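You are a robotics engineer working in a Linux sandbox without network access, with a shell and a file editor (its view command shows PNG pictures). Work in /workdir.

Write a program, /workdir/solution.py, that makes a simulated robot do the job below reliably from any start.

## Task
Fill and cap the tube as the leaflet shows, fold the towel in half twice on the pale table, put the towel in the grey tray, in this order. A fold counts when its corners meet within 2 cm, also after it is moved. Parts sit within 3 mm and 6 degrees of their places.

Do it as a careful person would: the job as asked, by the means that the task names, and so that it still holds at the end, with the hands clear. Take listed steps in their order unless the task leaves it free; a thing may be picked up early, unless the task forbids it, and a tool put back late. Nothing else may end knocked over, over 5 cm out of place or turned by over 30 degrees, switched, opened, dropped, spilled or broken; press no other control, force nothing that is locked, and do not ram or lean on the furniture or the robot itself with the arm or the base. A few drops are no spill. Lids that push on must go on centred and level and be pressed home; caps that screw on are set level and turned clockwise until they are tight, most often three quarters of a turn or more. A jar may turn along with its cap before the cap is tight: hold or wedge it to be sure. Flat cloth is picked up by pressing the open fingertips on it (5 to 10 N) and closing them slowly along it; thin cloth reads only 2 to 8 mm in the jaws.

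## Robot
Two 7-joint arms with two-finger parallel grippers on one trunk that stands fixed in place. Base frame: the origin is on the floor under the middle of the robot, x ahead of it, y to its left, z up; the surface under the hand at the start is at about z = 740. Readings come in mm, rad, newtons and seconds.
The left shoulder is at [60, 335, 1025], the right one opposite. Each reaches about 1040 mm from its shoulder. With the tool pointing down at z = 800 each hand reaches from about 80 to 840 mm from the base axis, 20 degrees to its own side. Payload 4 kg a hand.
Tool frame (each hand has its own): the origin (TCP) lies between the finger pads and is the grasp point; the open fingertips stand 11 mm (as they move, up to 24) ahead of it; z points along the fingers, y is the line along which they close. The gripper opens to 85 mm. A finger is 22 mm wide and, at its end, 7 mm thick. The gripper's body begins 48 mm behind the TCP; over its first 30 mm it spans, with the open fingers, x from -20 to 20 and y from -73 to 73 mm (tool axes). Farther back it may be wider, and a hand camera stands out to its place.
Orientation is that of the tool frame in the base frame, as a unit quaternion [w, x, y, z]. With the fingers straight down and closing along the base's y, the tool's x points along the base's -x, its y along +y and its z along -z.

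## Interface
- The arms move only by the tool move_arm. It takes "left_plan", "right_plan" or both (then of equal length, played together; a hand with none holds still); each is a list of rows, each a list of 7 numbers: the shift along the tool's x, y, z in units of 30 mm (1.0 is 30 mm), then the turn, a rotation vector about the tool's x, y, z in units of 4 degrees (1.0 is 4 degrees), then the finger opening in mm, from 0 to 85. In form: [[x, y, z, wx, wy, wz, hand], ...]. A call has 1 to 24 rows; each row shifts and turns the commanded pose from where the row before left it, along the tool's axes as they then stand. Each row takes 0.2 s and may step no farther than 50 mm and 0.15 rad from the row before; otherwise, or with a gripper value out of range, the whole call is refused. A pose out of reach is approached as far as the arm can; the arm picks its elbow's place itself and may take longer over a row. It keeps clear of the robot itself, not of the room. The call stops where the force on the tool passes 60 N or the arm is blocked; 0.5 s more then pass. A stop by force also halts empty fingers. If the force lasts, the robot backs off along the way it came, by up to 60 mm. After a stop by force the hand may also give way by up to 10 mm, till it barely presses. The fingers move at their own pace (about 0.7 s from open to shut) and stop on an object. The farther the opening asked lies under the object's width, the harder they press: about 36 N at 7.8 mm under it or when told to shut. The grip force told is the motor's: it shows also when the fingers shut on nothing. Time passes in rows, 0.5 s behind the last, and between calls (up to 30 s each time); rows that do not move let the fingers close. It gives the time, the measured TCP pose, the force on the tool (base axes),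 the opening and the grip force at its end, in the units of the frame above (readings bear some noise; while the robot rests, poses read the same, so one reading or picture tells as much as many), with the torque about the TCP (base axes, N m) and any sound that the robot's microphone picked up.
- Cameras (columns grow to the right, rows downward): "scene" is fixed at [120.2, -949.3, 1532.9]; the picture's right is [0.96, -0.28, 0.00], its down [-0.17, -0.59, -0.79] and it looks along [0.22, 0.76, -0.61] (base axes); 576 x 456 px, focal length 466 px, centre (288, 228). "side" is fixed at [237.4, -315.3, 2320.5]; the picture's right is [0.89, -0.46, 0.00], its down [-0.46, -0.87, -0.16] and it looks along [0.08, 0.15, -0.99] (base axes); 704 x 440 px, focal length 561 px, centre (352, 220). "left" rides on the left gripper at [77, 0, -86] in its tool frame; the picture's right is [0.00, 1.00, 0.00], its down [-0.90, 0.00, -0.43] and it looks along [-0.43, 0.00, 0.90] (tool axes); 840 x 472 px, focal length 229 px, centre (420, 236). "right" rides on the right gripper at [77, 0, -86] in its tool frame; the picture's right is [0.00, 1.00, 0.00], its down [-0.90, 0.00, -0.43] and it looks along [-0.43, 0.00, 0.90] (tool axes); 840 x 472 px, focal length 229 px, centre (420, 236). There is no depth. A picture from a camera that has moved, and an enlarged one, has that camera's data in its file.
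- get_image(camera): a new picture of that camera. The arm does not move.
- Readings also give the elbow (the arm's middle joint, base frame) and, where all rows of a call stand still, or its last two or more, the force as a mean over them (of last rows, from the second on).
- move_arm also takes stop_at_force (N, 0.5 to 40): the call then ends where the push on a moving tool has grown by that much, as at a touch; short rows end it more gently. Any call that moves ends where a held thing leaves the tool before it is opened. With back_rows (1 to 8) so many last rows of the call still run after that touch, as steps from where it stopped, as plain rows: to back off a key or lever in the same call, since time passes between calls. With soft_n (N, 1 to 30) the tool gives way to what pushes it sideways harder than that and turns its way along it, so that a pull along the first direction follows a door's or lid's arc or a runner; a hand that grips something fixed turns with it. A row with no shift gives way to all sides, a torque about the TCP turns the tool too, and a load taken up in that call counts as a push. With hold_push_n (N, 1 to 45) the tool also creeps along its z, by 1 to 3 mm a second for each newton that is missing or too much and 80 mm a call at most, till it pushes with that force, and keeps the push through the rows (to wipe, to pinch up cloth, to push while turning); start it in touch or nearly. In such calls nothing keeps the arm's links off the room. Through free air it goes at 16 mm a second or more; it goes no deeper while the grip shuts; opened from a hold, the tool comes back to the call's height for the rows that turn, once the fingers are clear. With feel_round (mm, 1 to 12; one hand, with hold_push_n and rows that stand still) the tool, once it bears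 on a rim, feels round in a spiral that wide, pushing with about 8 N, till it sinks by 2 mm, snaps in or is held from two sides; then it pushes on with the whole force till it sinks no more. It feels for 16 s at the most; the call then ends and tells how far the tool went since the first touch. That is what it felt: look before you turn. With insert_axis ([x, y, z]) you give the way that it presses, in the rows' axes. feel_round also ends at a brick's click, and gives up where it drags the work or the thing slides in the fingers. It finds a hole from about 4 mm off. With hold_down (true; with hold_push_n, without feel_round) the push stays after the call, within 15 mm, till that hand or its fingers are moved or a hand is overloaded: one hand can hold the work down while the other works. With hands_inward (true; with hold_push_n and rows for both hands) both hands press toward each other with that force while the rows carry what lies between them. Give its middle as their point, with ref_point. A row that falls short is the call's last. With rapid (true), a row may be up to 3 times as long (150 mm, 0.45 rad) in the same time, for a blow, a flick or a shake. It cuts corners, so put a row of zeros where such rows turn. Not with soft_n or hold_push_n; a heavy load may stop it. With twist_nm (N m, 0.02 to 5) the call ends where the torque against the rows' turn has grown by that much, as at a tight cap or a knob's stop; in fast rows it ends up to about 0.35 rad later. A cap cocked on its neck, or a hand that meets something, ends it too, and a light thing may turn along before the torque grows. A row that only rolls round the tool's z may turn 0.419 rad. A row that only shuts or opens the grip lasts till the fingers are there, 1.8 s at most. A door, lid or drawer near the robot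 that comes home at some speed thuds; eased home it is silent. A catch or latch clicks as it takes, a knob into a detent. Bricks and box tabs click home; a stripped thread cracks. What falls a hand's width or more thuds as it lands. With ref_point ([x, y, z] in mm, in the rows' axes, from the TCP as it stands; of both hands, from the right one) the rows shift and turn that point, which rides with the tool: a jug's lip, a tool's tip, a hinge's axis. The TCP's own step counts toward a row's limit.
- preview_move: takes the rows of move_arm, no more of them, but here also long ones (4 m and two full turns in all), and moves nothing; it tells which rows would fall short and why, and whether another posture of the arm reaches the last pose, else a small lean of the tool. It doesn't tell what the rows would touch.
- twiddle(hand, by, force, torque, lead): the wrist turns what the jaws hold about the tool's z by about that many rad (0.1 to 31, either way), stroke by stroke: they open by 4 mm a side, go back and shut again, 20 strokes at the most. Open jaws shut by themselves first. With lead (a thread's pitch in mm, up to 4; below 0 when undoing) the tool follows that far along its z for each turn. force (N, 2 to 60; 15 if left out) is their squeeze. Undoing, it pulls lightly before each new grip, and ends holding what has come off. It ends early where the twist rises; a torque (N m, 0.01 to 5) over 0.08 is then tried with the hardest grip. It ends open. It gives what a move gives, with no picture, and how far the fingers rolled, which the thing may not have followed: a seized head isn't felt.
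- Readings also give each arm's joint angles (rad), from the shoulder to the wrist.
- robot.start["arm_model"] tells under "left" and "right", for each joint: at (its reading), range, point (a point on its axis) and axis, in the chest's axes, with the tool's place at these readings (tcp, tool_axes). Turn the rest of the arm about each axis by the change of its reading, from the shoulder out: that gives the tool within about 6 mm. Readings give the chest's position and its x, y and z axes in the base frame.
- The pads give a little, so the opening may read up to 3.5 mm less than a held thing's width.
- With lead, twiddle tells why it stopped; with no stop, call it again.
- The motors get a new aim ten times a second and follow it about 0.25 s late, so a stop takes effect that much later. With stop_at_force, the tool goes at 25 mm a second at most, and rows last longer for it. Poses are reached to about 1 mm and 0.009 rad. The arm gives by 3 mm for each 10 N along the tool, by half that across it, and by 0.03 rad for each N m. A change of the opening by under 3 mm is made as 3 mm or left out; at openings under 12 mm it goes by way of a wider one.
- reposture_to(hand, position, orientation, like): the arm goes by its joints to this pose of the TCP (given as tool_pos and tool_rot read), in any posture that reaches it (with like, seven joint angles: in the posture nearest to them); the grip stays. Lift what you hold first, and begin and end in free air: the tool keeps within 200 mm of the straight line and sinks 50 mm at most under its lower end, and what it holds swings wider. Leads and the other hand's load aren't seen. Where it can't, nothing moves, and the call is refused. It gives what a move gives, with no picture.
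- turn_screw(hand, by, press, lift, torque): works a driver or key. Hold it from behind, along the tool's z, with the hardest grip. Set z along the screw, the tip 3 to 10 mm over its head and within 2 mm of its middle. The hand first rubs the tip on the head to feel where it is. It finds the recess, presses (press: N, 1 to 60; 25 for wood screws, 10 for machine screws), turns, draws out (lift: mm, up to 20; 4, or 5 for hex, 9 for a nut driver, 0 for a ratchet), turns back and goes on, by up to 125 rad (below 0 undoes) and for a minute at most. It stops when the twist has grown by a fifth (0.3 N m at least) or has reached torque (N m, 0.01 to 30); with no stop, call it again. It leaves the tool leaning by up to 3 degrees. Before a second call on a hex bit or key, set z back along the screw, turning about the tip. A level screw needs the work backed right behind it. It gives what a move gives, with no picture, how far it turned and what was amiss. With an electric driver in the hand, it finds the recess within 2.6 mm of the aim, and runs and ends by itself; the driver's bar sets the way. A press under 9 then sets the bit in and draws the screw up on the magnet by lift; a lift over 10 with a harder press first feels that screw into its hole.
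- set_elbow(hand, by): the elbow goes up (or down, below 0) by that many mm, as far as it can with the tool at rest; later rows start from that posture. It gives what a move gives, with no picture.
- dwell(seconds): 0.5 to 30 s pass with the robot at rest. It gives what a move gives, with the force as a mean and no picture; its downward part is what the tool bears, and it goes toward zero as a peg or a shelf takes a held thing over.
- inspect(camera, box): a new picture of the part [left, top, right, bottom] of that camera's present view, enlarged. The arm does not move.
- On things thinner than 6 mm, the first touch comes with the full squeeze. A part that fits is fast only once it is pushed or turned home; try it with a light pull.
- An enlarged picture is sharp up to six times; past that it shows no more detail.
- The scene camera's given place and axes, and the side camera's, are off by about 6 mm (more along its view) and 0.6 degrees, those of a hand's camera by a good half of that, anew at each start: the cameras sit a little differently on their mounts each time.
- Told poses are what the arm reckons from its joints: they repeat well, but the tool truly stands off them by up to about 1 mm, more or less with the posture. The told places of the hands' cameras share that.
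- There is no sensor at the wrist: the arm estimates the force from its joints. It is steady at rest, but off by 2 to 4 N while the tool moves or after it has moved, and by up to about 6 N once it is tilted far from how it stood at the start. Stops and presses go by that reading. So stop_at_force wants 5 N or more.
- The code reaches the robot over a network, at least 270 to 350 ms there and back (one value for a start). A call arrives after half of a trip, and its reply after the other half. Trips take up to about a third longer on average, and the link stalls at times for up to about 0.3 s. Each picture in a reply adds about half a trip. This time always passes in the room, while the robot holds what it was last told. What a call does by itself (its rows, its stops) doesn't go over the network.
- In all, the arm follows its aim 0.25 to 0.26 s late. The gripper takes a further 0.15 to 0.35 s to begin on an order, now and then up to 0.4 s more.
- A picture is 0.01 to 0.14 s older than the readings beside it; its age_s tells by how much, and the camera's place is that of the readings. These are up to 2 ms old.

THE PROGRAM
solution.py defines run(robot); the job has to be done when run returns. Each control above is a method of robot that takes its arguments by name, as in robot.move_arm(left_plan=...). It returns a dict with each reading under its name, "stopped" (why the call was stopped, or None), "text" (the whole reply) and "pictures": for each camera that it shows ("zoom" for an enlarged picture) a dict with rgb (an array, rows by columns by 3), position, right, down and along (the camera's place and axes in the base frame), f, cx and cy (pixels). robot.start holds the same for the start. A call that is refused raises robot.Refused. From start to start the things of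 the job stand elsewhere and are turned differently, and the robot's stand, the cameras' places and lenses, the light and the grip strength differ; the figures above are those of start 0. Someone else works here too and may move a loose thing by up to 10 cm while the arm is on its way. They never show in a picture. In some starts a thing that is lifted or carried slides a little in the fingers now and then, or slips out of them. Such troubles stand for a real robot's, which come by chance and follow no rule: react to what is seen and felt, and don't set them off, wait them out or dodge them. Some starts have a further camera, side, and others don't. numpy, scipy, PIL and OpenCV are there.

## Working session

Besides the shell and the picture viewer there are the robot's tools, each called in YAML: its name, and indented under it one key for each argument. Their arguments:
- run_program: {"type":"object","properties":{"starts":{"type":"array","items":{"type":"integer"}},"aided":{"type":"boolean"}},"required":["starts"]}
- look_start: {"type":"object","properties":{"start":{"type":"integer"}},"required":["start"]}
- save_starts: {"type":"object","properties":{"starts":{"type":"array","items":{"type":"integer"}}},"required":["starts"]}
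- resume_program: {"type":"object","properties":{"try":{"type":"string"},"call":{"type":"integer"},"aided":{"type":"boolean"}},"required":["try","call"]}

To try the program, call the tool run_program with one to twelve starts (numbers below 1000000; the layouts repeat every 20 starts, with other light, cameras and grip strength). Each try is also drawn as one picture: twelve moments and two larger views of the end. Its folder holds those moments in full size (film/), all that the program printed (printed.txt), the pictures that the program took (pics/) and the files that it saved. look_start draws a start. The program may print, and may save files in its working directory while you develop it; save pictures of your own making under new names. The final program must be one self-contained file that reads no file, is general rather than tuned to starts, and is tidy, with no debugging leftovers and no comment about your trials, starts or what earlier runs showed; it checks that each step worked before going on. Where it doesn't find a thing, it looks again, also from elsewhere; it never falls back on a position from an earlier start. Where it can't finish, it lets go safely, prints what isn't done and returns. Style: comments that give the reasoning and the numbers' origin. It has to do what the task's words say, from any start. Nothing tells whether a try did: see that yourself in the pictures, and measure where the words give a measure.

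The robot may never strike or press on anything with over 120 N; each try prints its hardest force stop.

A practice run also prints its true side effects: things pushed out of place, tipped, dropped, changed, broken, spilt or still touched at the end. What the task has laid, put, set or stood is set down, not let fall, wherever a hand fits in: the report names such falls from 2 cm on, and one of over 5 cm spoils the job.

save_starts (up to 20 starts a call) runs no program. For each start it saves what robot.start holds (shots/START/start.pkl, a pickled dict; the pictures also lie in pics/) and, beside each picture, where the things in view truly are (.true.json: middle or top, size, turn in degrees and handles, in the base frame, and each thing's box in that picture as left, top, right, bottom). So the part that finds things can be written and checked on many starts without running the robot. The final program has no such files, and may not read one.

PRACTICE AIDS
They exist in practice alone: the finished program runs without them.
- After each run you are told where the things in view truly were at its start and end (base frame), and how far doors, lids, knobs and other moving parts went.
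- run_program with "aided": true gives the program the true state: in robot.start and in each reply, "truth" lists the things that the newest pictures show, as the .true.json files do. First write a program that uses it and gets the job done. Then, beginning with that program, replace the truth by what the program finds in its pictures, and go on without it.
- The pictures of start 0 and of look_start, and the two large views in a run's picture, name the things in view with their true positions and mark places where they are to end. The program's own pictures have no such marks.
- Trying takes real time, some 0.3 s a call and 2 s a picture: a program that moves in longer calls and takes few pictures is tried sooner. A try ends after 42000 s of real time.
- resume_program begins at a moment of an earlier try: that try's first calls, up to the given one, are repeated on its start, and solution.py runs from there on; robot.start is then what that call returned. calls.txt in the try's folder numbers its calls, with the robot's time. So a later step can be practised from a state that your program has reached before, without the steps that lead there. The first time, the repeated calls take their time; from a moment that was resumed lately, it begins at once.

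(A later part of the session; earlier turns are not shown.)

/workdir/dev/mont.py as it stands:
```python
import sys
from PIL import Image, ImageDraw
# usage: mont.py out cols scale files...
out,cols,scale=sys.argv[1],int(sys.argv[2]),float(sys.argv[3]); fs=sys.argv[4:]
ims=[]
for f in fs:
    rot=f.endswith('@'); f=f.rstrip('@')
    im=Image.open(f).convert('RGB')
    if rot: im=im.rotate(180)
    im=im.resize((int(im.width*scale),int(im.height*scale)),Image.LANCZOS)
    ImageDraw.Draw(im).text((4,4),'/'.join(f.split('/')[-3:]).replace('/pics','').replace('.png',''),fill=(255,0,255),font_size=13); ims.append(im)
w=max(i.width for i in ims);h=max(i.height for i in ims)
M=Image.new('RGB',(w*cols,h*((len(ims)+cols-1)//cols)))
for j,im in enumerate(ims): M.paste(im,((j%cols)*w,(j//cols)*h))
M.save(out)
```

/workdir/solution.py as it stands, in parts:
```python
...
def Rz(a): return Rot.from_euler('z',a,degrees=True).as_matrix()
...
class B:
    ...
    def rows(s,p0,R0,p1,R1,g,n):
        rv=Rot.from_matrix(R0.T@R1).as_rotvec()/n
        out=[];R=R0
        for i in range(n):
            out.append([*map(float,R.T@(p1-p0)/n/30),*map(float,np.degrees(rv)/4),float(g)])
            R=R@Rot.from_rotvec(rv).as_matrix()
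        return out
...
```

```bash
cd /workdir
cat > dev/base.py <<'EOF'
import numpy as np, cv2, time, pickle
from scipy.spatial.transform import Rotation as Rot
T0=time.time()
DOWN=np.array([[-1.,0,0],[0,1,0],[0,0,-1]])
HANDS=('left','right')
def unit(v):
    v=np.asarray(v,float); return v/np.linalg.norm(v)
def heading(v): return float(np.degrees(np.arctan2(v[1],v[0])))
def toward(a): return np.array([np.cos(np.radians(a)),np.sin(np.radians(a))])
class Pose:
    """lean: horizontal vector, degrees: where the fingers point to, off the vertical."""
    def __init__(s,p,yaw,lean=(0,0)):
        s.p=np.array(p,float); s.yaw=float(yaw); s.lean=np.array(lean,float)
    @property
    def R(s):
        return (Rot.from_rotvec(np.radians([s.lean[1],-s.lean[0],0]))*Rot.from_euler('z',s.yaw,degrees=True)).as_matrix()@DOWN
    def mix(s,o,t): return Pose(s.p+(o.p-s.p)*t,s.yaw+(o.yaw-s.yaw)*t,s.lean+(o.lean-s.lean)*t)
    def but(s,p=None,z=None,by=None,yaw=None,lean=None):
        q=s.p.copy()
        if p is not None: q[:len(p)]=p
        if z is not None: q[2]=z
        if by is not None: q[:len(by)]+=by
        return Pose(q,s.yaw if yaw is None else yaw,s.lean if lean is None else lean)
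class B:
    def __init__(s,robot):
        s.r=robot; s.last=robot.start; s.log=[]; s.n=0
        s.g={h:(85. if s.last[h+'_grip_width']>80 else 0. if s.last[h+'_grip_width']<20 else s.last[h+'_grip_width']) for h in HANDS}
        s.f=open('log.txt','w')
    def pose(s,h):
        q=s.last[h+'_tool_rot']; R=Rot.from_quat([q[1],q[2],q[3],q[0]]).as_matrix()
        z=R[:,2]; hz=np.hypot(z[0],z[1])
        lean=z[:2]/hz*np.degrees(np.arctan2(hz,-z[2])) if hz>1e-9 else np.zeros(2)
        M=Pose([0,0,0],0,lean).R@DOWN
        Y=M.T@R@DOWN
        yaw=np.degrees(np.arctan2(Y[1,0],Y[0,0]))
        j=np.degrees(s.last[h+'_joint angles'][6])
        guess=(150-j) if h=='left' else (j-150)
        yaw+=360*round((guess-yaw)/360)
        return Pose(s.last[h+'_tool_pos'],yaw,lean)
    def call(s,name,**kw):
        r=getattr(s.r,name)(**kw); s.n+=1
        if 'time_s' in r: s.last=r
        s.log.append((name,kw,{k:v for k,v in r.items() if k!='pictures'}))
        return r
    def pic(s,cam,tag='',box=None):
        r=s.call('get_image',camera=cam) if box is None else s.call('inspect',camera=cam,box=box)
        p=list(r['pictures'].values())[0]
        p=dict(p); p['truth']=r.get('truth'); p['state']={k:v for k,v in s.last.items() if k not in('pictures','truth','text')}
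        name='%03d_%s_%s'%(s.n,tag,cam)
        cv2.imwrite(name+'.png',p['rgb'][...,::-1])
        pickle.dump({k:v for k,v in p.items() if k!='rgb'},open(name+'.pkl','wb'))
        return p
    def move(s,left=None,right=None,step=45,turn=7.5,grip=None,**kw):
        ways={h:(w if isinstance(w,list) else [w]) for h,w in(('left',left),('right',right)) if w is not None}
        if grip: s.g.update(grip)
        cur={h:s.pose(h) for h in ways}; rows={h:[] for h in ways}
        for k in range(max(map(len,ways.values()))):
            aim={h:w[min(k,len(w)-1)] for h,w in ways.items()}
            n=1
            for h in ways:
                a,b=cur[h],aim[h]
                n=max(n,np.linalg.norm(b.p-a.p)/step,np.hypot(b.yaw-a.yaw,np.linalg.norm(b.lean-a.lean))*1.1/turn)
            n=int(np.ceil(n))
            for h in ways:
                a=cur[h]
                for i in range(1,n+1):
                    b=cur[h].mix(aim[h],i/n); Ra=a.R
                    rows[h].append([*map(float,Ra.T@(b.p-a.p)/30),*map(float,np.degrees(Rot.from_matrix(Ra.T@b.R).as_rotvec())/4),float(s.g[h])])
                    a=b
                cur[h]=aim[h]
        N=len(next(iter(rows.values())))
        for k in range(0,N,24):
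            s.call('move_arm',**{h+'_plan':rows[h][k:k+24] for h in rows},**kw)
            if s.last['stopped']:
                if 'stop_at_force' not in kw: s.say('STOPPED',s.last['stopped'])
                return False
        if 'stop_at_force' not in kw and 'hold_push_n' not in kw:
            for h in ways:
                e=np.linalg.norm(s.pose(h).p-cur[h].p)
                if e>4: s.say('SHORT',h,round(e),cur[h].p.round(),s.last['text'][:200].replace('\n',' '))
        return True
    def fingers(s,hands,gs,**kw):
        for h in hands: s.g[h]=gs[-1]
        return s.call('move_arm',**{h+'_plan':[[0,0,0,0,0,0,float(g)] for g in gs] for h in hands},**kw)
    def thing(s,name): return [t for t in s.last['truth'] if t['name']==name]
    def corners(s): return np.array(s.thing('towel')[0]['own_corners'])
    def say(s,*a): print(*a,file=s.f,flush=True)
    def rep(s,tag):
        t=s.thing('towel') if 'truth' in s.last else []
        t=t[0] if t else {}
        s.say('#%d'%s.n,tag,'t=%.1f'%s.last['time_s'],'w%.0f'%(time.time()-T0),[[int(x) for x in c] for c in t.get('own_corners',[])],t.get('lies_open'))
        s.say('      ',*['%s %s y%.0f F%.0f w%.1f e%s'%(h[0],np.round(s.last[h+'_tool_pos']).astype(int).tolist(),s.pose(h).yaw,s.last[h+'_force'][2],s.last[h+'_grip_width'],np.round(s.last[h+'_elbow']).astype(int).tolist()) for h in HANDS])
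    def end(s): pickle.dump(s.log,open('log.pkl','wb'))
def yaw_for(h,close_dir,near):
    """yaw whose closing line has that heading, nearest to near within the wrist's range"""
    lo,hi=(5,300) if h=='left' else (-300,5)
    c=[close_dir-90+180*k for k in range(-4,5)]
    return min([y for y in c if lo<=y<=hi],key=lambda y:abs(y-near))
def pinch(b,spots,op=45,seq=(34,22,10,0,0),push=7):
    """spots: {hand: Pose at xy}"""
    b.move(**{h:[p.but(z=max(840,min(b.pose(h).p[2],960))),p.but(z=785)] for h,p in spots.items()},grip={h:op for h in spots})
    b.move(**{h:p.but(z=768) for h,p in spots.items()},step=10)
    b.fingers(list(spots),[op,op]+list(seq),hold_push_n=push)
    b.rep('pinched')
EOF
cat > dev/e2.py <<'EOF'
def run(robot):
    b=B(robot)
    try: go(b)
    finally: b.end()
def go(b):
    C=b.corners(); m=np.array(b.thing('towel')[0]['centre'])
    tab=b.thing('pale table')[0]['top']; x0=tab[0]-415; yb=b.thing('shuttle board')[0]['centre'][1]-105
    yt=b.thing('grey tray')[0]['top'][1]+105
    ym=(yb+yt)/2; xm=x0+200
    u=unit((m-C[3])[:2]); p=C[3][:2]+u*22
    P=Pose([*p,0],yaw_for('right',heading(u)+90,-50))
    b.move(left=Pose([380,230,1090],60),right=Pose([m[0],m[1],1000],-20))
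    b.pic('right','heap')
    pinch(b,{'right':P})
    b.move(right=[P.but(z=900),Pose([xm,yb-110,1280],-90,(20,20))]); b.rep('hang')
    b.pic('left','hang'); b.pic('scene','hang')
    b.rep('hang')
    b.move(right=[Pose([xm,yb-90,1200],-90,(10,20)),Pose([xm,yb-200,1060],-90,(0,20)),Pose([xm,yb-400,930],-90,(0,20))],left=Pose([xm,yb-40,1020],60),step=40); b.rep('tail')
    b.pic('left','tail')
    C=b.corners(); u=unit((b.pose('right').p-C[1])[:2]); p=C[1][:2]+u*22
    P=Pose([*p,0],yaw_for('left',heading(u)+90,90))
    pinch(b,{'left':P})
    R=b.pose('right')
    b.move(left=[P.but(z=900),Pose([xm+100,ym+200,1060],90)],right=[R.but(z=980),Pose([xm+100,ym-200,1060],-90)]); b.rep('diag400')
    b.move(left=Pose([xm+100,ym+220,1060],90),right=Pose([xm+100,ym-220,1060],-90)); b.rep('diag440')
    b.say(b.last['left_force'],b.last['right_force'])
    b.pic('scene','diag'); b.pic('left','diag')
    def both(x,z): return Pose([x,ym+220,z],90),Pose([x,ym-220,z],-90)
    W=[both(xm+130,990),both(xm+60,900),both(xm-110,790),both(xm-130,775)]
    b.move(left=[w[0] for w in W],right=[w[1] for w in W],step=30); b.rep('laid')
    b.fingers(HANDS,[45,45]); 
    b.move(left=[b.pose('left').but(z=880),Pose([380,230,1090],60)],right=[b.pose('right').but(z=880),Pose([xm,ym,1050],-5)]); b.rep('free')
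    b.pic('right','laid')
EOF
cat dev/base.py dev/e2.py > solution.py
```

```text
(no output)
```

run_program:
  starts: [0,4,7,9]
  aided: true

```text
start 0: the program ran to its end; ended at 51 s after 22 calls; force stops 0; side effects: none; picture: runs/005_start0/film.png
truly, at the start (base frame, mm): clear tube middle [503.0, 201.0, 837.0], turned -99.0 degrees; practice shuttle middle [294.0, 255.0, 790.0], turned 95.0 degrees; practice shuttle middle [372.0, 285.0, 790.0], turned -165.0 degrees; practice shuttle middle [462.0, 306.0, 790.0], turned -138.0 degrees; practice shuttle middle [403.0, 163.0, 790.0], turned 95.0 degrees; pull cap middle [299.0, 153.0, 761.0], turned 95.0 degrees; towel middle [338.0, -124.0, 761.0], its own corners [[247.0, -118.0, 743.0], [323.0, -68.0, 743.0], [306.0, -39.0, 774.0], [440.0, -260.0, 754.0]], 25% lying open; pale table top [615.0, -125.0, 740.0], turned -90.0 degrees; grey tray top [419.0, -487.0, 744.0], turned 91.0 degrees; shuttle board middle [398.0, 213.0, 746.0], turned -85.0 degrees; tube leaflet middle [743.0, -179.0, 873.0], turned -89.0 degrees
truly, at the end (base frame, mm): clear tube middle [503.0, 201.0, 837.0], turned -99.0 degrees; practice shuttle middle [294.0, 255.0, 790.0], turned 95.0 degrees; practice shuttle middle [372.0, 285.0, 790.0], turned -165.0 degrees; practice shuttle middle [462.0, 306.0, 790.0], turned -138.0 degrees; practice shuttle middle [403.0, 163.0, 790.0], turned 95.0 degrees; pull cap middle [299.0, 153.0, 761.0], turned 95.0 degrees; towel middle [432.0, -266.0, 755.0], its own corners [[392.0, -194.0, 743.0], [433.0, -59.0, 745.0], [456.0, -349.0, 769.0], [264.0, -370.0, 743.0]], 40% lying open; pale table top [615.0, -125.0, 740.0], turned -90.0 degrees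; grey tray top [419.0, -487.0, 744.0], turned 91.0 degrees; shuttle board middle [398.0, 213.0, 746.0], turned -85.0 degrees; tube leaflet middle [743.0, -179.0, 873.0], turned -89.0 degrees

start 4: the program ran to its end; ended at 46 s after 22 calls; force stops 0; side effects: none; picture: runs/005_start4/film.png
truly, at the start (base frame, mm): clear tube middle [510.0, 173.0, 837.0], turned -162.0 degrees; practice shuttle middle [295.0, 333.0, 787.0], turned 179.0 degrees; practice shuttle middle [404.0, 297.0, 790.0], turned 107.0 degrees; practice shuttle middle [497.0, 322.0, 790.0], turned -8.0 degrees; practice shuttle middle [425.0, 112.0, 787.0], turned -83.0 degrees; pull cap middle [321.0, 158.0, 761.0], turned -168.0 degrees; towel middle [412.0, -179.0, 761.0], its own corners [[317.0, -177.0, 743.0], [386.0, -122.0, 743.0], [408.0, -80.0, 747.0], [518.0, -307.0, 750.0]], 29% lying open; pale table top [615.0, -125.0, 740.0], turned -90.0 degrees; grey tray top [403.0, -485.0, 744.0], turned 100.0 degrees; shuttle board middle [416.0, 229.0, 746.0], turned -86.0 degrees
truly, at the end (base frame, mm): clear tube middle [510.0, 173.0, 837.0], turned -162.0 degrees; practice shuttle middle [295.0, 333.0, 787.0], turned 179.0 degrees; practice shuttle middle [404.0, 297.0, 790.0], turned 107.0 degrees; practice shuttle middle [497.0, 322.0, 790.0], turned -8.0 degrees; practice shuttle middle [425.0, 112.0, 787.0], turned -83.0 degrees; pull cap middle [321.0, 158.0, 761.0], turned -168.0 degrees; towel middle [397.0, -256.0, 752.0], its own corners [[545.0, -150.0, 745.0], [342.0, -42.0, 759.0], [463.0, -261.0, 754.0], [232.0, -339.0, 757.0]], 42% lying open; pale table top [615.0, -125.0, 740.0], turned -90.0 degrees; grey tray top [403.0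, -485.0, 744.0], turned 100.0 degrees; shuttle board middle [416.0, 229.0, 746.0], turned -86.0 degrees

start 7: the program ran to its end; ended at 49 s after 22 calls; force stops 0; side effects: none; picture: runs/005_start7/film.png
truly, at the start (base frame, mm): clear tube middle [546.0, 216.0, 837.0], turned -94.0 degrees; practice shuttle middle [338.0, 304.0, 790.0], turned 64.0 degrees; practice shuttle middle [450.0, 326.0, 790.0], turned 86.0 degrees; practice shuttle middle [567.0, 379.0, 787.0], turned -90.0 degrees; practice shuttle middle [443.0, 224.0, 790.0], turned 86.0 degrees; pull cap middle [340.0, 172.0, 760.0], turned 28.0 degrees; towel middle [477.0, -116.0, 760.0], its own corners [[382.0, -133.0, 743.0], [436.0, -62.0, 743.0], [434.0, -35.0, 759.0], [619.0, -211.0, 752.0]], 27% lying open; pale table top [665.0, -75.0, 740.0], turned -90.0 degrees; grey tray top [473.0, -445.0, 744.0], turned 91.0 degrees; shuttle board middle [446.0, 274.0, 746.0], turned -94.0 degrees
truly, at the end (base frame, mm): clear tube middle [546.0, 216.0, 837.0], turned -94.0 degrees; practice shuttle middle [338.0, 304.0, 790.0], turned 64.0 degrees; practice shuttle middle [450.0, 326.0, 790.0], turned 86.0 degrees; practice shuttle middle [567.0, 379.0, 787.0], turned -90.0 degrees; practice shuttle middle [443.0, 224.0, 790.0], turned 86.0 degrees; pull cap middle [340.0, 172.0, 760.0], turned 28.0 degrees; towel middle [491.0, -80.0, 761.0], its own corners [[382.0, -134.0, 743.0], [433.0, -62.0, 743.0], [487.0, 10.0, 743.0], [435.0, 2.0, 777.0]], 28% lying open; pale table top [665.0, -75.0, 740.0], turned -90.0 degrees; grey tray top [473.0, -445.0, 744.0], turned 91.0 degrees; shuttle board middle [446.0, 274.0, 746.0], turned -94.0 degrees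; tube leaflet middle [798.0, -35.0, 873.0], turned -91.0 degrees

start 9: the program ran to its end; ended at 50 s after 22 calls; force stops 0; side effects: none; picture: runs/005_start9/film.png
truly, at the start (base frame, mm): clear tube middle [529.0, 203.0, 837.0], turned -103.0 degrees; practice shuttle middle [352.0, 347.0, 790.0], turned 77.0 degrees; practice shuttle middle [450.0, 325.0, 790.0], turned 77.0 degrees; practice shuttle middle [547.0, 334.0, 790.0], turned -145.0 degrees; practice shuttle middle [428.0, 180.0, 790.0], turned 64.0 degrees; pull cap middle [326.0, 248.0, 761.0], turned 77.0 degrees; towel middle [472.0, -60.0, 761.0], its own corners [[376.0, -45.0, 743.0], [455.0, -1.0, 743.0], [454.0, 26.0, 757.0], [566.0, -194.0, 747.0]], 27% lying open; pale table top [665.0, -75.0, 740.0], turned -90.0 degrees; grey tray top [475.0, -448.0, 744.0], turned 90.0 degrees; shuttle board middle [438.0, 274.0, 746.0], turned -103.0 degrees
truly, at the end (base frame, mm): clear tube middle [529.0, 203.0, 837.0], turned -103.0 degrees; practice shuttle middle [352.0, 347.0, 790.0], turned 77.0 degrees; practice shuttle middle [450.0, 325.0, 790.0], turned 77.0 degrees; practice shuttle middle [547.0, 334.0, 790.0], turned -145.0 degrees; practice shuttle middle [428.0, 180.0, 790.0], turned 64.0 degrees; pull cap middle [326.0, 248.0, 761.0], turned 77.0 degrees; towel middle [474.0, -62.0, 761.0], its own corners [[376.0, -45.0, 743.0], [455.0, -1.0, 743.0], [459.0, 21.0, 756.0], [569.0, -201.0, 743.0]], 28% lying open; pale table top [665.0, -75.0, 740.0], turned -90.0 degrees; grey tray top [475.0, -448.0, 744.0], turned 90.0 degrees; shuttle board middle [438.0, 274.0, 746.0], turned -103.0 degrees; tube leaflet middle [763.0, -56.0,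 873.0], turned -99.0 degrees
```

```bash
cd /workdir; ls runs/; ls runs/005_start0; for s in 0 4 7 9; do echo == $s; cat runs/005_start$s/log.txt; done
```

```text
002_start0
003_start0
004_start0
004_start1
004_start5
004_start8
005_start0
005_start4
005_start7
005_start9
002_heap_right.pkl
002_heap_right.png
007_hang_left.pkl
007_hang_left.png
008_hang_scene.pkl
008_hang_scene.png
010_tail_left.pkl
010_tail_left.png
017_diag_scene.pkl
017_diag_scene.png
018_diag_left.pkl
018_diag_left.png
022_laid_right.pkl
022_laid_right.png
calls.txt
film
film.png
log.pkl
log.txt
pics
printed.txt
solution.py
== 0
#5 pinched t=10.7 w62 [[247, -118, 743], [323, -68, 743], [306, -39, 774], [440, -260, 756]] 0.24
       l [380, 229, 1090] y60 F-0 w85.2 e[87, 336, 1445] r [426, -241, 767] y-53 F7 w2.8 e[319, -337, 1356]
#6 hang t=14.3 w103 [[380, 39, 844], [383, 118, 774], [401, 46, 1073], [405, -23, 1260]] 0.13
       l [380, 229, 1090] y60 F-1 w85.2 e[87, 336, 1445] r [400, -4, 1278] y-90 F-1 w2.8 e[103, -332, 1443]
#8 hang t=14.3 w115 [[380, 39, 844], [383, 118, 774], [401, 46, 1073], [405, -23, 1260]] 0.13
       l [380, 229, 1090] y60 F-1 w85.2 e[87, 336, 1445] r [400, -4, 1278] y-90 F-1 w2.8 e[103, -332, 1443]
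SHORT left 58 [ 400.   68. 1020.] time_s: 17.1 left_tool_pos: [392.3, 120.8, 1042.5] left_tool_rot: [0.0, -0.498, 0.867, 0.0] left_force: [-0.4, 2.3, -2.0] left_ft_torque: [-0.34, -0.07, 0.09] left_grip_width: 85.2 left_gripper_force:
SHORT right 422 [ 400. -292.  930.] time_s: 17.1 left_tool_pos: [392.3, 120.8, 1042.5] left_tool_rot: [0.0, -0.498, 0.867, 0.0] left_force: [-0.4, 2.3, -2.0] left_ft_torque: [-0.34, -0.07, 0.09] left_grip_width: 85.2 left_gripper_force:
#9 tail t=17.1 w134 [[358, -17, 793], [400, 69, 743], [419, 20, 1013], [404, -7, 1204]] 0.14
       l [392, 121, 1042] y60 F-2 w85.2 e[159, 315, 1434] r [400, 11, 1223] y-90 F-0 w2.8 e[131, -327, 1440]
SHORT left 249 [400.  47. 785.] time_s: 22.6 left_tool_pos: [394.1, 106.9, 1026.1] left_tool_rot: [0.0, -0.543, 0.84, -0.002] left_force: [0.2, 1.9, 0.8] left_ft_torque: [-0.3, 0.05, 0.11] left_grip_width: 45.2 left_gripper_force: 0
#14 pinched t=33.1 w290 [[372, -74, 799], [403, 9, 743], [391, -22, 1013], [404, -7, 1204]] 0.13
       l [402, 47, 764] y91 F5 w0.0 e[461, 347, 1152] r [400, 12, 1222] y-90 F-0 w2.8 e[132, -327, 1439]
STOPPED stopped in row 3 (left hand): the arm was blocked (arm near the other arm); the commanded pose is now the measured one
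#15 diag400 t=34.4 w306 [[370, -80, 767], [403, 11, 745], [379, -29, 978], [405, -7, 1165]] 0.14
       l [399, 47, 783] y90 F-1 w0.0 e[456, 347, 1167] r [402, 12, 1184] y-90 F-2 w2.8 e[129, -328, 1440]
#16 diag440 t=37.8 w341 [[401, -198, 743], [427, -59, 745], [502, -320, 841], [499, -380, 1050]] 0.33
       l [500, 84, 1059] y90 F0 w0.0 e[387, 365, 1288] r [499, -356, 1061] y-90 F-0 w2.8 e[189, -389, 1421]
[-0.1, 0.8, 0.1] [-1.2, 0.5, -0.4]
SHORT right 21 [ 270. -357.  775.] time_s: 43.9 left_tool_pos: [270.2, 82.8, 775.1] left_tool_rot: [0.0, -0.707, 0.708, -0.002] left_force: [0.2, 1.5, 0.4] left_ft_torque: [-0.11, 0.03, 0.1] left_grip_width: 0.0 left_gripper_force: 28.
#19 laid t=43.9 w407 [[392, -194, 743], [433, -59, 745], [453, -349, 771], [286, -381, 778]] 0.39
       l [270, 83, 775] y90 F0 w0.0 e[433, 315, 1219] r [286, -357, 789] y-90 F-0 w2.8 e[228, -400, 1404]
SHORT left 4 [ 380.  230. 1090.] time_s: 50.0 left_tool_pos: [379.7, 225.9, 1091.3] left_tool_rot: [-0.002, -0.498, 0.867, 0.001] left_force: [-0.6, 1.7, -0.8] left_ft_torque: [-0.25, -0.21, -0.19] left_grip_width: 45.2 left_gripper_
#21 free t=50.0 w436 [[392, -194, 743], [433, -59, 745], [456, -349, 769], [264, -370, 743]] 0.4
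       l [380, 226, 1091] y60 F-1 w45.2 e[292, 518, 1321] r [400, -137, 1049] y-5 F1 w44.8 e[214, -384, 1413]
== 4
#5 pinched t=11.1 w73 [[317, -177, 743], [387, -122, 743], [409, -94, 749], [524, -310, 743]] 0.28
       l [380, 230, 1091] y60 F-0 w85.0 e[89, 337, 1445] r [505, -290, 768] y-50 F8 w3.1 e[353, -453, 1301]
#6 hang t=14.9 w110 [[491, 93, 849], [312, 60, 769], [413, 132, 1057], [429, 12, 1246]] 0.13
       l [380, 230, 1090] y60 F0 w85.0 e[89, 337, 1445] r [400, 14, 1277] y-90 F-0 w3.1 e[137, -337, 1439]
#8 hang t=14.9 w118 [[491, 93, 849], [312, 60, 769], [413, 132, 1057], [429, 12, 1246]] 0.13
       l [380, 230, 1090] y60 F0 w85.0 e[89, 337, 1445] r [400, 14, 1277] y-90 F-0 w3.1 e[137, -337, 1439]
SHORT left 61 [ 400.   84. 1020.] time_s: 17.4 left_tool_pos: [392.7, 137.9, 1046.5] left_tool_rot: [-0.002, -0.5, 0.866, -0.004] left_force: [-0.9, 1.4, -0.1] left_ft_torque: [-0.25, -0.09, -0.01] left_grip_width: 85.0 left_gripper_f
SHORT right 422 [ 400. -276.  930.] time_s: 17.4 left_tool_pos: [392.7, 137.9, 1046.5] left_tool_rot: [-0.002, -0.5, 0.866, -0.004] left_force: [-0.9, 1.4, -0.1] left_ft_torque: [-0.25, -0.09, -0.01] left_grip_width: 85.0 left_gripper_f
#9 tail t=17.4 w137 [[475, -8, 792], [342, 31, 743], [423, 108, 997], [422, 23, 1187]] 0.12
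       l [393, 138, 1046] y60 F-0 w85.0 e[149, 323, 1436] r [400, 28, 1222] y-90 F1 w3.1 e[173, -337, 1430]
SHORT left 267 [364.  30. 785.] time_s: 22.7 left_tool_pos: [388.4, 124.1, 1033.7] left_tool_rot: [-0.002, -0.619, 0.785, -0.008] left_force: [-0.3, 4.1, -0.3] left_ft_torque: [-0.64, -0.06, -0.03] left_grip_width: 45.1 left_gripper
SHORT left 241 [364.  30. 768.] time_s: 25.4 left_tool_pos: [372.5, 125.8, 988.6] left_tool_rot: [-0.001, 0.731, -0.683, 0.002] left_force: [0.6, -0.9, 1.4] left_ft_torque: [0.19, -0.01, 0.1] left_grip_width: 45.1 left_gripper_force
#14 pinched t=28.4 w237 [[510, 14, 801], [346, 21, 744], [394, 86, 991], [419, 20, 1188]] 0.12
       l [373, 126, 978] y94 F2 w0.0 e[368, 441, 1290] r [399, 28, 1223] y-90 F1 w3.1 e[173, -337, 1430]
STOPPED stopped in row 3 (left hand): the arm was blocked (arm near the other arm); the commanded pose is now the measured one
#15 diag400 t=29.6 w250 [[510, 38, 785], [346, 21, 745], [384, 94, 980], [418, 21, 1171]] 0.12
       l [372, 120, 972] y99 F-1 w0.0 e[364, 435, 1296] r [400, 29, 1207] y-90 F0 w3.1 e[170, -339, 1431]
#16 diag440 t=33.1 w279 [[544, -132, 745], [332, -45, 760], [613, -335, 843], [498, -366, 1020]] 0.31
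       l [500, 92, 1060] y90 F-2 w0.0 e[383, 374, 1291] r [500, -347, 1061] y-90 F2 w3.1 e[203, -442, 1404]
[-0.3, 1.3, -1.6] [-0.7, -1.2, 1.6]
SHORT right 19 [ 270. -348.  775.] time_s: 39.2 left_tool_pos: [269.3, 93.1, 776.0] left_tool_rot: [0.0, 0.708, -0.706, -0.002] left_force: [2.6, -0.4, 0.5] left_ft_torque: [0.19, 0.26, 0.03] left_grip_width: 0.0 left_gripper_force: 21
#19 laid t=39.2 w338 [[545, -151, 745], [342, -42, 759], [464, -261, 754], [283, -369, 749]] 0.41
       l [269, 93, 776] y90 F0 w0.0 e[431, 325, 1224] r [285, -349, 786] y-90 F2 w3.1 e[234, -469, 1382]
STOPPED stopped in row 16 (left hand): the arm was blocked (upper arm on something outside); the commanded pose is now the measured one
#21 free t=45.3 w374 [[545, -150, 745], [342, -42, 759], [463, -261, 754], [232, -339, 757]] 0.42
       l [378, 223, 1090] y59 F-1 w44.4 e[292, 518, 1321] r [399, -128, 1049] y-6 F1 w45.1 e[298, -424, 1359]
== 7
#5 pinched t=15.4 w120 [[382, -133, 743], [436, -62, 743], [439, -37, 766], [622, -213, 743]] 0.27
       l [381, 230, 1090] y60 F1 w85.2 e[139, 427, 1427] r [602, -199, 768] y-34 F6 w4.4 e[410, -375, 1254]
STOPPED stopped in row 11 (right hand): the held thing left the tool; the commanded pose is now the measured one
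#6 hang t=18.5 w150 [[382, -134, 743], [433, -62, 743], [487, 10, 743], [434, 2, 777]] 0.28
       l [381, 230, 1090] y60 F2 w85.2 e[139, 427, 1427] r [502, -29, 1150] y-71 F-0 w0.0 e[218, -325, 1415]
#8 hang t=18.5 w159 [[382, -134, 743], [433, -62, 743], [487, 10, 743], [434, 2, 777]] 0.28
       l [381, 230, 1090] y60 F2 w85.2 e[139, 427, 1427] r [502, -29, 1150] y-71 F-0 w0.0 e[218, -325, 1415]
SHORT left 42 [ 450.  129. 1020.] time_s: 21.3 left_tool_pos: [429.0, 159.1, 1040.9] left_tool_rot: [0.0, -0.5, 0.866, 0.003] left_force: [0.3, 1.7, 2.6] left_ft_torque: [-0.38, 0.3, 0.18] left_grip_width: 85.2 left_gripper_force: 0.1
SHORT right 382 [ 450. -231.  930.] time_s: 21.3 left_tool_pos: [429.0, 159.1, 1040.9] left_tool_rot: [0.0, -0.5, 0.866, 0.003] left_force: [0.3, 1.7, 2.6] left_ft_torque: [-0.38, 0.3, 0.18] left_grip_width: 85.2 left_gripper_force: 0.1
#9 tail t=21.3 w166 [[382, -134, 743], [433, -62, 743], [487, 10, 743], [435, 2, 777]] 0.28
       l [429, 159, 1041] y60 F3 w85.2 e[241, 404, 1398] r [464, 52, 1187] y-85 F0 w0.0 e[224, -290, 1410]
SHORT left 307 [439. -41. 785.] time_s: 25.1 left_tool_pos: [429.7, 139.2, 1033.2] left_tool_rot: [0.002, -0.511, 0.859, -0.001] left_force: [1.7, 0.4, 2.3] left_ft_torque: [-0.14, 0.31, 0.2] left_grip_width: 45.2 left_gripper_force
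SHORT left 320 [439. -41. 768.] time_s: 27.3 left_tool_pos: [429.8, 139.3, 1032.3] left_tool_rot: [0.002, -0.511, 0.859, -0.001] left_force: [1.5, 1.1, 2.8] left_ft_torque: [-0.26, 0.27, 0.27] left_grip_width: 45.2 left_gripper_forc
#14 pinched t=30.6 w198 [[382, -134, 743], [433, -62, 743], [487, 10, 743], [435, 2, 777]] 0.28
       l [430, 139, 1028] y61 F2 w0.0 e[377, 443, 1278] r [464, 52, 1187] y-85 F0 w0.0 e[224, -291, 1410]
STOPPED stopped in row 1 (left hand): the arm was blocked (arm near the other arm); the commanded pose is now the measured one
#15 diag400 t=31.5 w202 [[382, -134, 743], [433, -62, 743], [487, 10, 743], [435, 2, 777]] 0.28
       l [430, 139, 1028] y61 F2 w0.0 e[377, 443, 1278] r [464, 52, 1187] y-85 F0 w0.0 e[224, -291, 1410]
#16 diag440 t=35.0 w212 [[382, -134, 743], [433, -62, 743], [487, 10, 743], [435, 2, 777]] 0.28
       l [550, 135, 1060] y90 F2 w0.0 e[383, 387, 1289] r [550, -305, 1060] y-90 F0 w0.0 e[249, -392, 1395]
[1.1, 0.0, 1.8] [-0.8, 1.9, 0.1]
#19 laid t=40.8 w236 [[382, -134, 743], [433, -62, 743], [487, 10, 743], [435, 2, 777]] 0.28
       l [321, 133, 778] y90 F9 w0.0 e[423, 396, 1228] r [320, -306, 775] y-90 F0 w0.0 e[268, -359, 1389]
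#21 free t=48.1 w258 [[382, -134, 743], [433, -62, 743], [487, 10, 743], [435, 2, 777]] 0.28
       l [382, 231, 1087] y60 F1 w45.2 e[286, 521, 1325] r [448, -86, 1050] y-5 F0 w44.8 e[278, -350, 1384]
== 9
#5 pinched t=15.4 w119 [[376, -45, 743], [455, -1, 743], [459, 21, 758], [569, -198, 743]] 0.26
       l [380, 230, 1091] y60 F-0 w85.1 e[87, 336, 1445] r [554, -175, 767] y-55 F7 w3.6 e[365, -274, 1309]
STOPPED stopped in row 3 (right hand): the held thing left the tool; the commanded pose is now the measured one
#6 hang t=16.9 w131 [[376, -45, 743], [455, -1, 743], [459, 21, 756], [569, -201, 743]] 0.28
       l [380, 230, 1090] y60 F-0 w85.1 e[87, 336, 1445] r [553, -176, 864] y-55 F-1 w0.7 e[320, -288, 1353]
#8 hang t=16.9 w135 [[376, -45, 743], [455, -1, 743], [459, 21, 756], [569, -201, 743]] 0.28
       l [380, 230, 1090] y60 F-0 w85.1 e[87, 336, 1445] r [553, -176, 864] y-55 F-1 w0.7 e[320, -288, 1353]
SHORT left 20 [ 450.  129. 1020.] time_s: 20.8 left_tool_pos: [440.4, 143.0, 1030.1] left_tool_rot: [-0.001, -0.497, 0.868, 0.0] left_force: [-0.4, -1.0, 1.8] left_ft_torque: [0.15, -0.04, 0.17] left_grip_width: 85.1 left_gripper_forc
SHORT right 348 [ 450. -231.  930.] time_s: 20.8 left_tool_pos: [440.4, 143.0, 1030.1] left_tool_rot: [-0.001, -0.497, 0.868, 0.0] left_force: [-0.4, -1.0, 1.8] left_ft_torque: [0.15, -0.04, 0.17] left_grip_width: 85.1 left_gripper_forc
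#9 tail t=20.8 w146 [[376, -45, 743], [455, -1, 743], [459, 21, 756], [569, -201, 743]] 0.28
       l [440, 143, 1030] y60 F2 w85.1 e[190, 313, 1425] r [466, 40, 1148] y-84 F-1 w0.7 e[192, -263, 1419]
SHORT left 275 [461.  20. 785.] time_s: 23.0 left_tool_pos: [440.2, 143.3, 1030.4] left_tool_rot: [-0.001, -0.497, 0.868, 0.0] left_force: [-0.4, -0.9, 1.8] left_ft_torque: [0.13, -0.03, 0.16] left_grip_width: 45.2 left_gripper_forc
SHORT left 269 [461.  20. 768.] time_s: 29.2 left_tool_pos: [442.1, 134.4, 1010.7] left_tool_rot: [-0.001, -0.507, 0.862, 0.0] left_force: [-0.8, -0.7, 1.1] left_ft_torque: [0.14, 0.08, 0.12] left_grip_width: 45.2 left_gripper_force
#14 pinched t=32.5 w179 [[376, -45, 743], [455, -1, 743], [459, 21, 756], [569, -201, 743]] 0.28
       l [442, 134, 999] y61 F1 w0.0 e[419, 435, 1218] r [467, 40, 1147] y-84 F-1 w0.7 e[192, -263, 1419]
SHORT left 126 [ 550.  113. 1060.] time_s: 33.5 left_tool_pos: [441.8, 134.2, 999.3] left_tool_rot: [-0.001, -0.507, 0.862, 0.0] left_force: [0.6, -1.0, 0.9] left_ft_torque: [0.05, 0.03, -0.03] left_grip_width: 0.0 left_gripper_force: 
SHORT right 345 [ 550. -287. 1060.] time_s: 33.5 left_tool_pos: [441.8, 134.2, 999.3] left_tool_rot: [-0.001, -0.507, 0.862, 0.0] left_force: [0.6, -1.0, 0.9] left_ft_torque: [0.05, 0.03, -0.03] left_grip_width: 0.0 left_gripper_force: 
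#15 diag400 t=33.5 w183 [[376, -45, 743], [455, -1, 743], [459, 21, 756], [569, -201, 743]] 0.28
       l [442, 134, 999] y61 F1 w0.0 e[419, 435, 1218] r [466, 39, 1136] y-84 F-1 w0.7 e[192, -264, 1419]
#16 diag440 t=37.0 w194 [[376, -45, 743], [455, -1, 743], [459, 21, 756], [569, -201, 743]] 0.28
       l [550, 133, 1060] y90 F1 w0.0 e[382, 388, 1290] r [548, -307, 1059] y-90 F-2 w0.7 e[238, -333, 1406]
[-2.0, -0.3, 0.7] [0.6, -0.8, -1.5]
#19 laid t=42.7 w214 [[376, -45, 743], [455, -1, 743], [459, 21, 756], [569, -201, 743]] 0.28
       l [320, 134, 775] y90 F-1 w0.0 e[420, 392, 1234] r [321, -308, 775] y-90 F-2 w0.7 e[263, -326, 1393]
#21 free t=48.9 w229 [[376, -45, 743], [455, -1, 743], [459, 21, 756], [569, -201, 743]] 0.28
       l [381, 229, 1091] y60 F1 w44.8 e[282, 520, 1328] r [449, -86, 1050] y-5 F-2 w45.5 e[217, -292, 1413]
```

```bash
cd /workdir; R=runs/005_start; python3 dev/mont.py view/a.png 3 0.7 ${R}0/002*.png ${R}7/002*.png ${R}9/002*.png ${R}0/007*.png ${R}4/007*.png ${R}7/022*.png ${R}0/008*.png ${R}4/008*.png ${R}9/022*.png ${R}0/022*.png ${R}4/022*.png ${R}0/018*.png
```

```text
(no output)
```

View /workdir/view/a.png

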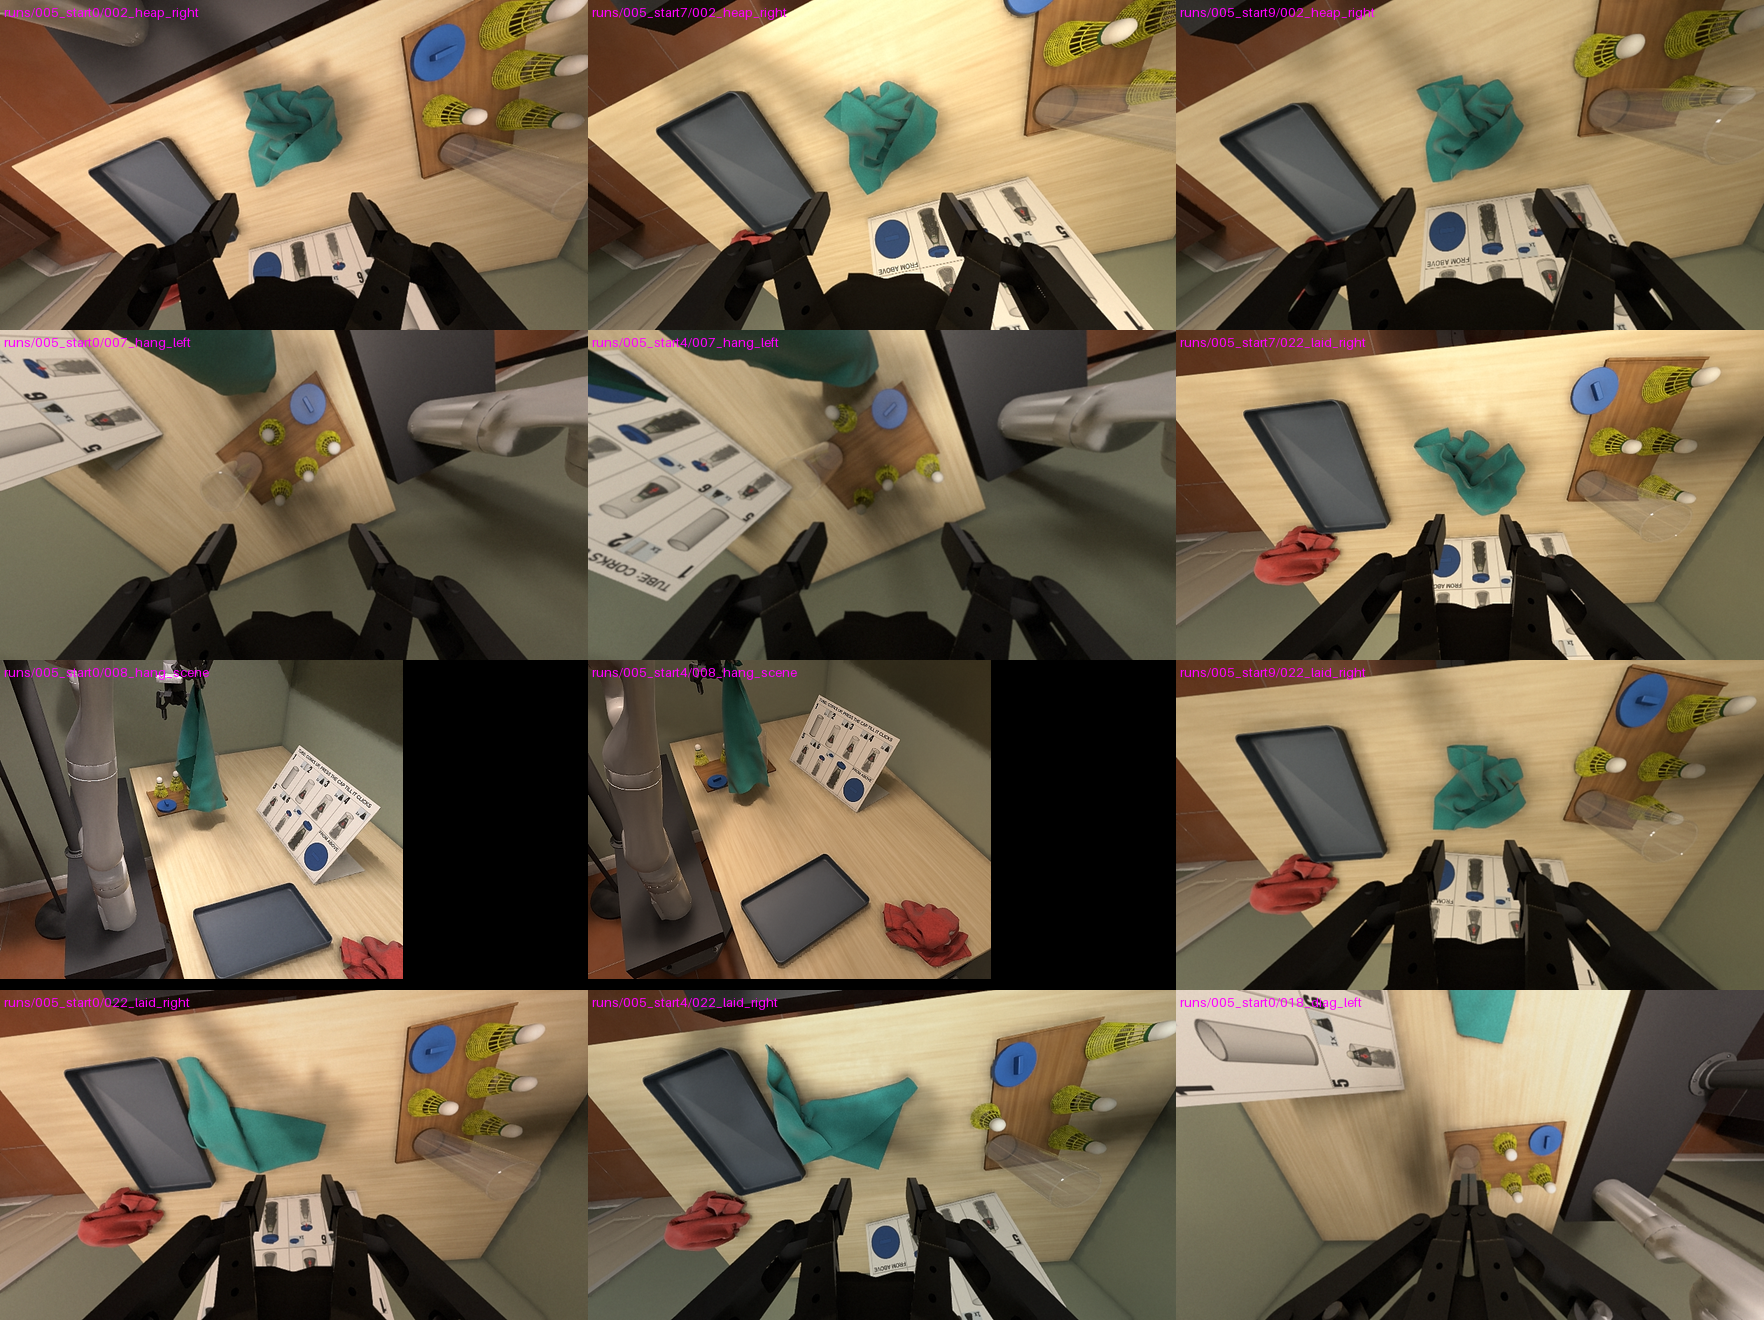

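```bash
cd /workdir; cat > dev/showlog.py <<'EOF'
import pickle,sys,re
L=pickle.load(open(sys.argv[1]+'/log.pkl','rb')); a,b=int(sys.argv[2]),int(sys.argv[3])
for i,(n,kw,r) in enumerate(L,1):
    if a<=i<=b and 'time_s' in r:
        extra=[l for l in r['text'].split('\n') if not re.match(r'(time_s|left_|right_|chest|left joints|right joints)',l)]
        print(i,n,{k:(len(v) if 'plan' in k else v) for k,v in kw.items()},r['time_s'],*[(h[0],r[h+'_tool_pos'],r[h+'_force'][2],r[h+'_grip_width'],r[h+'_gripper_force']) for h in('left','right') if h+'_plan' in kw or kw.get('hand')==h],extra)
EOF
for s in 0 4 7 9; do python3 dev/showlog.py runs/005_start$s 3 6; done; python3 dev/showlog.py runs/005_start0 9 9
cat > dev/kin.py <<'EOF'
import numpy as np,pickle
from scipy.spatial.transform import Rotation as Rot
AM=pickle.load(open('/workdir/shots/0/start.pkl','rb'))['arm_model']
def fk(h,q):
    m=AM[h]; R=np.eye(3); t=np.zeros(3); pts=[]
    for i in range(7):
        p=np.array(m['point'][i]); a=np.array(m['axis'][i]); a=a/np.linalg.norm(a)
        pts.append(R@p+t)
        Q=Rot.from_rotvec(a*(q[i]-m['at'][i])).as_matrix()
        t=R@(p-Q@p)+t; R=R@Q
    pts.append(R@np.array(m['tcp'])+t)
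    return np.array(pts)+[0,0,1025],R@np.array(m['tool_axes']).T
def swivel(h,q):
    P,_=fk(h,q); s,e,w=P[1],P[3],P[5]; a=(w-s)/np.linalg.norm(w-s)
    up=np.array([0,0,1.])-a[2]*a; up/=np.linalg.norm(up); side=np.cross(up,a)
    return np.degrees(np.arctan2((e-s)@side,(e-s)@up))
if __name__=='__main__':
    import sys
    L=pickle.load(open(sys.argv[1]+'/log.pkl','rb'))
    for i,(n,kw,r) in enumerate(L,1):
        if n=='move_arm':
            print(i,*[(h[0],np.round(r[h+'_tool_pos']).astype(int).tolist(),np.round(r[h+'_joint angles'],1).tolist(),round(swivel(h,r[h+'_joint angles']))) for h in('left','right') if h+'_plan' in kw])
EOF
python3 dev/kin.py runs/005_start0
```

```text
3 move_arm {'right_plan': 9} 5.8 ('r', [427.4, -243.1, 785.0], -0.4, 45.2, 0.1) []
4 move_arm {'right_plan': 2} 7.0 ('r', [425.7, -241.3, 768.2], -0.8, 45.2, 0.1) []
5 move_arm {'right_plan': 7, 'hold_push_n': 7} 10.7 ('r', [425.9, -241.4, 766.7], 7.1, 2.8, 35.5) []
6 move_arm {'right_plan': 14} 14.3 ('r', [400.0, -4.2, 1278.4], -0.9, 2.8, 36.1) []
3 move_arm {'right_plan': 9} 5.6 ('r', [504.5, -290.1, 785.8], 3.5, 45.1, 0.1) []
4 move_arm {'right_plan': 2} 6.7 ('r', [503.9, -289.3, 768.0], 3.0, 45.1, 0.1) []
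5 move_arm {'right_plan': 7, 'hold_push_n': 7} 11.1 ('r', [504.9, -289.7, 767.7], 7.9, 3.1, 29.4) []
6 move_arm {'right_plan': 15} 14.9 ('r', [399.6, 14.4, 1276.8], -0.1, 3.1, 28.8) []
3 move_arm {'right_plan': 8} 5.9 ('r', [601.0, -199.4, 785.0], 1.0, 45.2, 0.1) []
4 move_arm {'right_plan': 2} 7.1 ('r', [600.5, -199.4, 767.9], 0.8, 45.2, 0.0) []
5 move_arm {'right_plan': 7, 'hold_push_n': 7} 15.4 ('r', [601.6, -199.0, 767.9], 6.5, 4.4, 7.8) []
6 move_arm {'right_plan': 14} 18.5 ('r', [502.5, -29.3, 1149.6], -0.3, 0.0, 23.8) ['stopped in row 11 (right hand): the held thing left the tool; the commanded pose is now the measured one']
3 move_arm {'right_plan': 10} 6.0 ('r', [554.4, -176.4, 785.3], -1.6, 45.2, 0.1) []
4 move_arm {'right_plan': 2} 7.2 ('r', [553.2, -176.2, 767.7], -0.9, 45.2, 0.0) []
5 move_arm {'right_plan': 7, 'hold_push_n': 7} 15.4 ('r', [554.5, -175.2, 767.1], 7.4, 3.6, 5.6) []
6 move_arm {'right_plan': 14} 16.9 ('r', [552.7, -175.9, 863.6], -0.7, 0.7, 0.0) ['stopped in row 3 (right hand): the held thing left the tool; the commanded pose is now the measured one']
9 move_arm {'left_plan': 16, 'right_plan': 16} 17.1 ('l', [392.3, 120.8, 1042.5], -2.0, 85.2, 0.1) ('r', [400.2, 11.4, 1222.7], -0.1, 2.8, 35.5) ['left hand out of reach, approached as far as the arm can: row 4 (row 4: the arm would meet the other arm; short by 22.0 mm and 0.0 rad)', 'right hand out of reach, approached as far as the arm can: row 4 (row 4: the arm would meet the other arm; short by 7.0 mm and 0.017 rad)']
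1 ('l', [380, 230, 1090], [-0.0, 0.1, -0.3, 1.7, 0.0, 1.4, 1.8], 2) ('r', [338, -124, 1000], [-0.0, 0.2, -0.8, 1.8, 0.2, 1.2, 2.0], -12)
3 ('r', [427, -243, 785], [-0.1, 0.6, -0.4, 2.1, 0.5, 0.5, 1.5], -14)
4 ('r', [426, -241, 768], [-0.0, 0.7, -0.3, 2.1, 0.5, 0.5, 1.5], -13)
5 ('r', [426, -241, 767], [-0.0, 0.7, -0.3, 2.1, 0.5, 0.5, 1.5], -13)
6 ('r', [400, -4, 1278], [0.1, 0.1, -0.7, 1.1, 0.1, 1.4, 0.7], -8)
9 ('l', [392, 121, 1042], [0.2, 0.2, -0.4, 1.6, 0.1, 1.3, 1.4], 8) ('r', [400, 11, 1223], [0.1, 0.2, -0.7, 1.2, 0.1, 1.4, 0.7], -11)
11 ('l', [394, 107, 1026], [-0.2, 0.9, -1.8, 1.6, 0.9, 1.7, 0.5], 71)
12 ('l', [399, 54, 795], [-0.0, 1.2, -1.4, 1.8, 1.3, 1.3, -0.1], 71)
13 ('l', [399, 48, 766], [-0.0, 1.3, -1.4, 1.8, 1.3, 1.3, -0.2], 71)
14 ('l', [402, 47, 764], [-0.0, 1.3, -1.4, 1.8, 1.3, 1.3, -0.2], 71)
15 ('l', [399, 47, 783], [-0.0, 1.2, -1.4, 1.8, 1.3, 1.3, -0.2], 70) ('r', [402, 12, 1184], [0.1, 0.2, -0.7, 1.4, 0.0, 1.2, 0.7], -10)
16 ('l', [500, 84, 1059], [-0.1, 0.9, -1.6, 1.2, 0.9, 1.8, 0.4], 70) ('r', [499, -356, 1061], [-0.4, 0.4, -0.5, 1.4, 0.2, 1.4, 1.5], -12)
19 ('l', [270, 83, 775], [0.1, 1.1, -1.3, 2.2, 1.3, 1.1, -0.6], 62) ('r', [286, -357, 789], [-0.4, 0.5, -0.3, 2.5, 0.6, 0.2, 1.0], -9)
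20 ('l', [270, 83, 775], [0.1, 1.1, -1.3, 2.2, 1.3, 1.1, -0.6], 62) ('r', [286, -357, 789], [-0.4, 0.5, -0.3, 2.5, 0.6, 0.2, 1.0], -9)
21 ('l', [380, 226, 1091], [-0.6, 0.8, -2.0, 1.6, 0.7, 1.8, 0.8], 73) ('r', [400, -137, 1049], [-0.3, 0.4, -1.2, 1.6, 0.4, 1.4, 2.1], -28)
```

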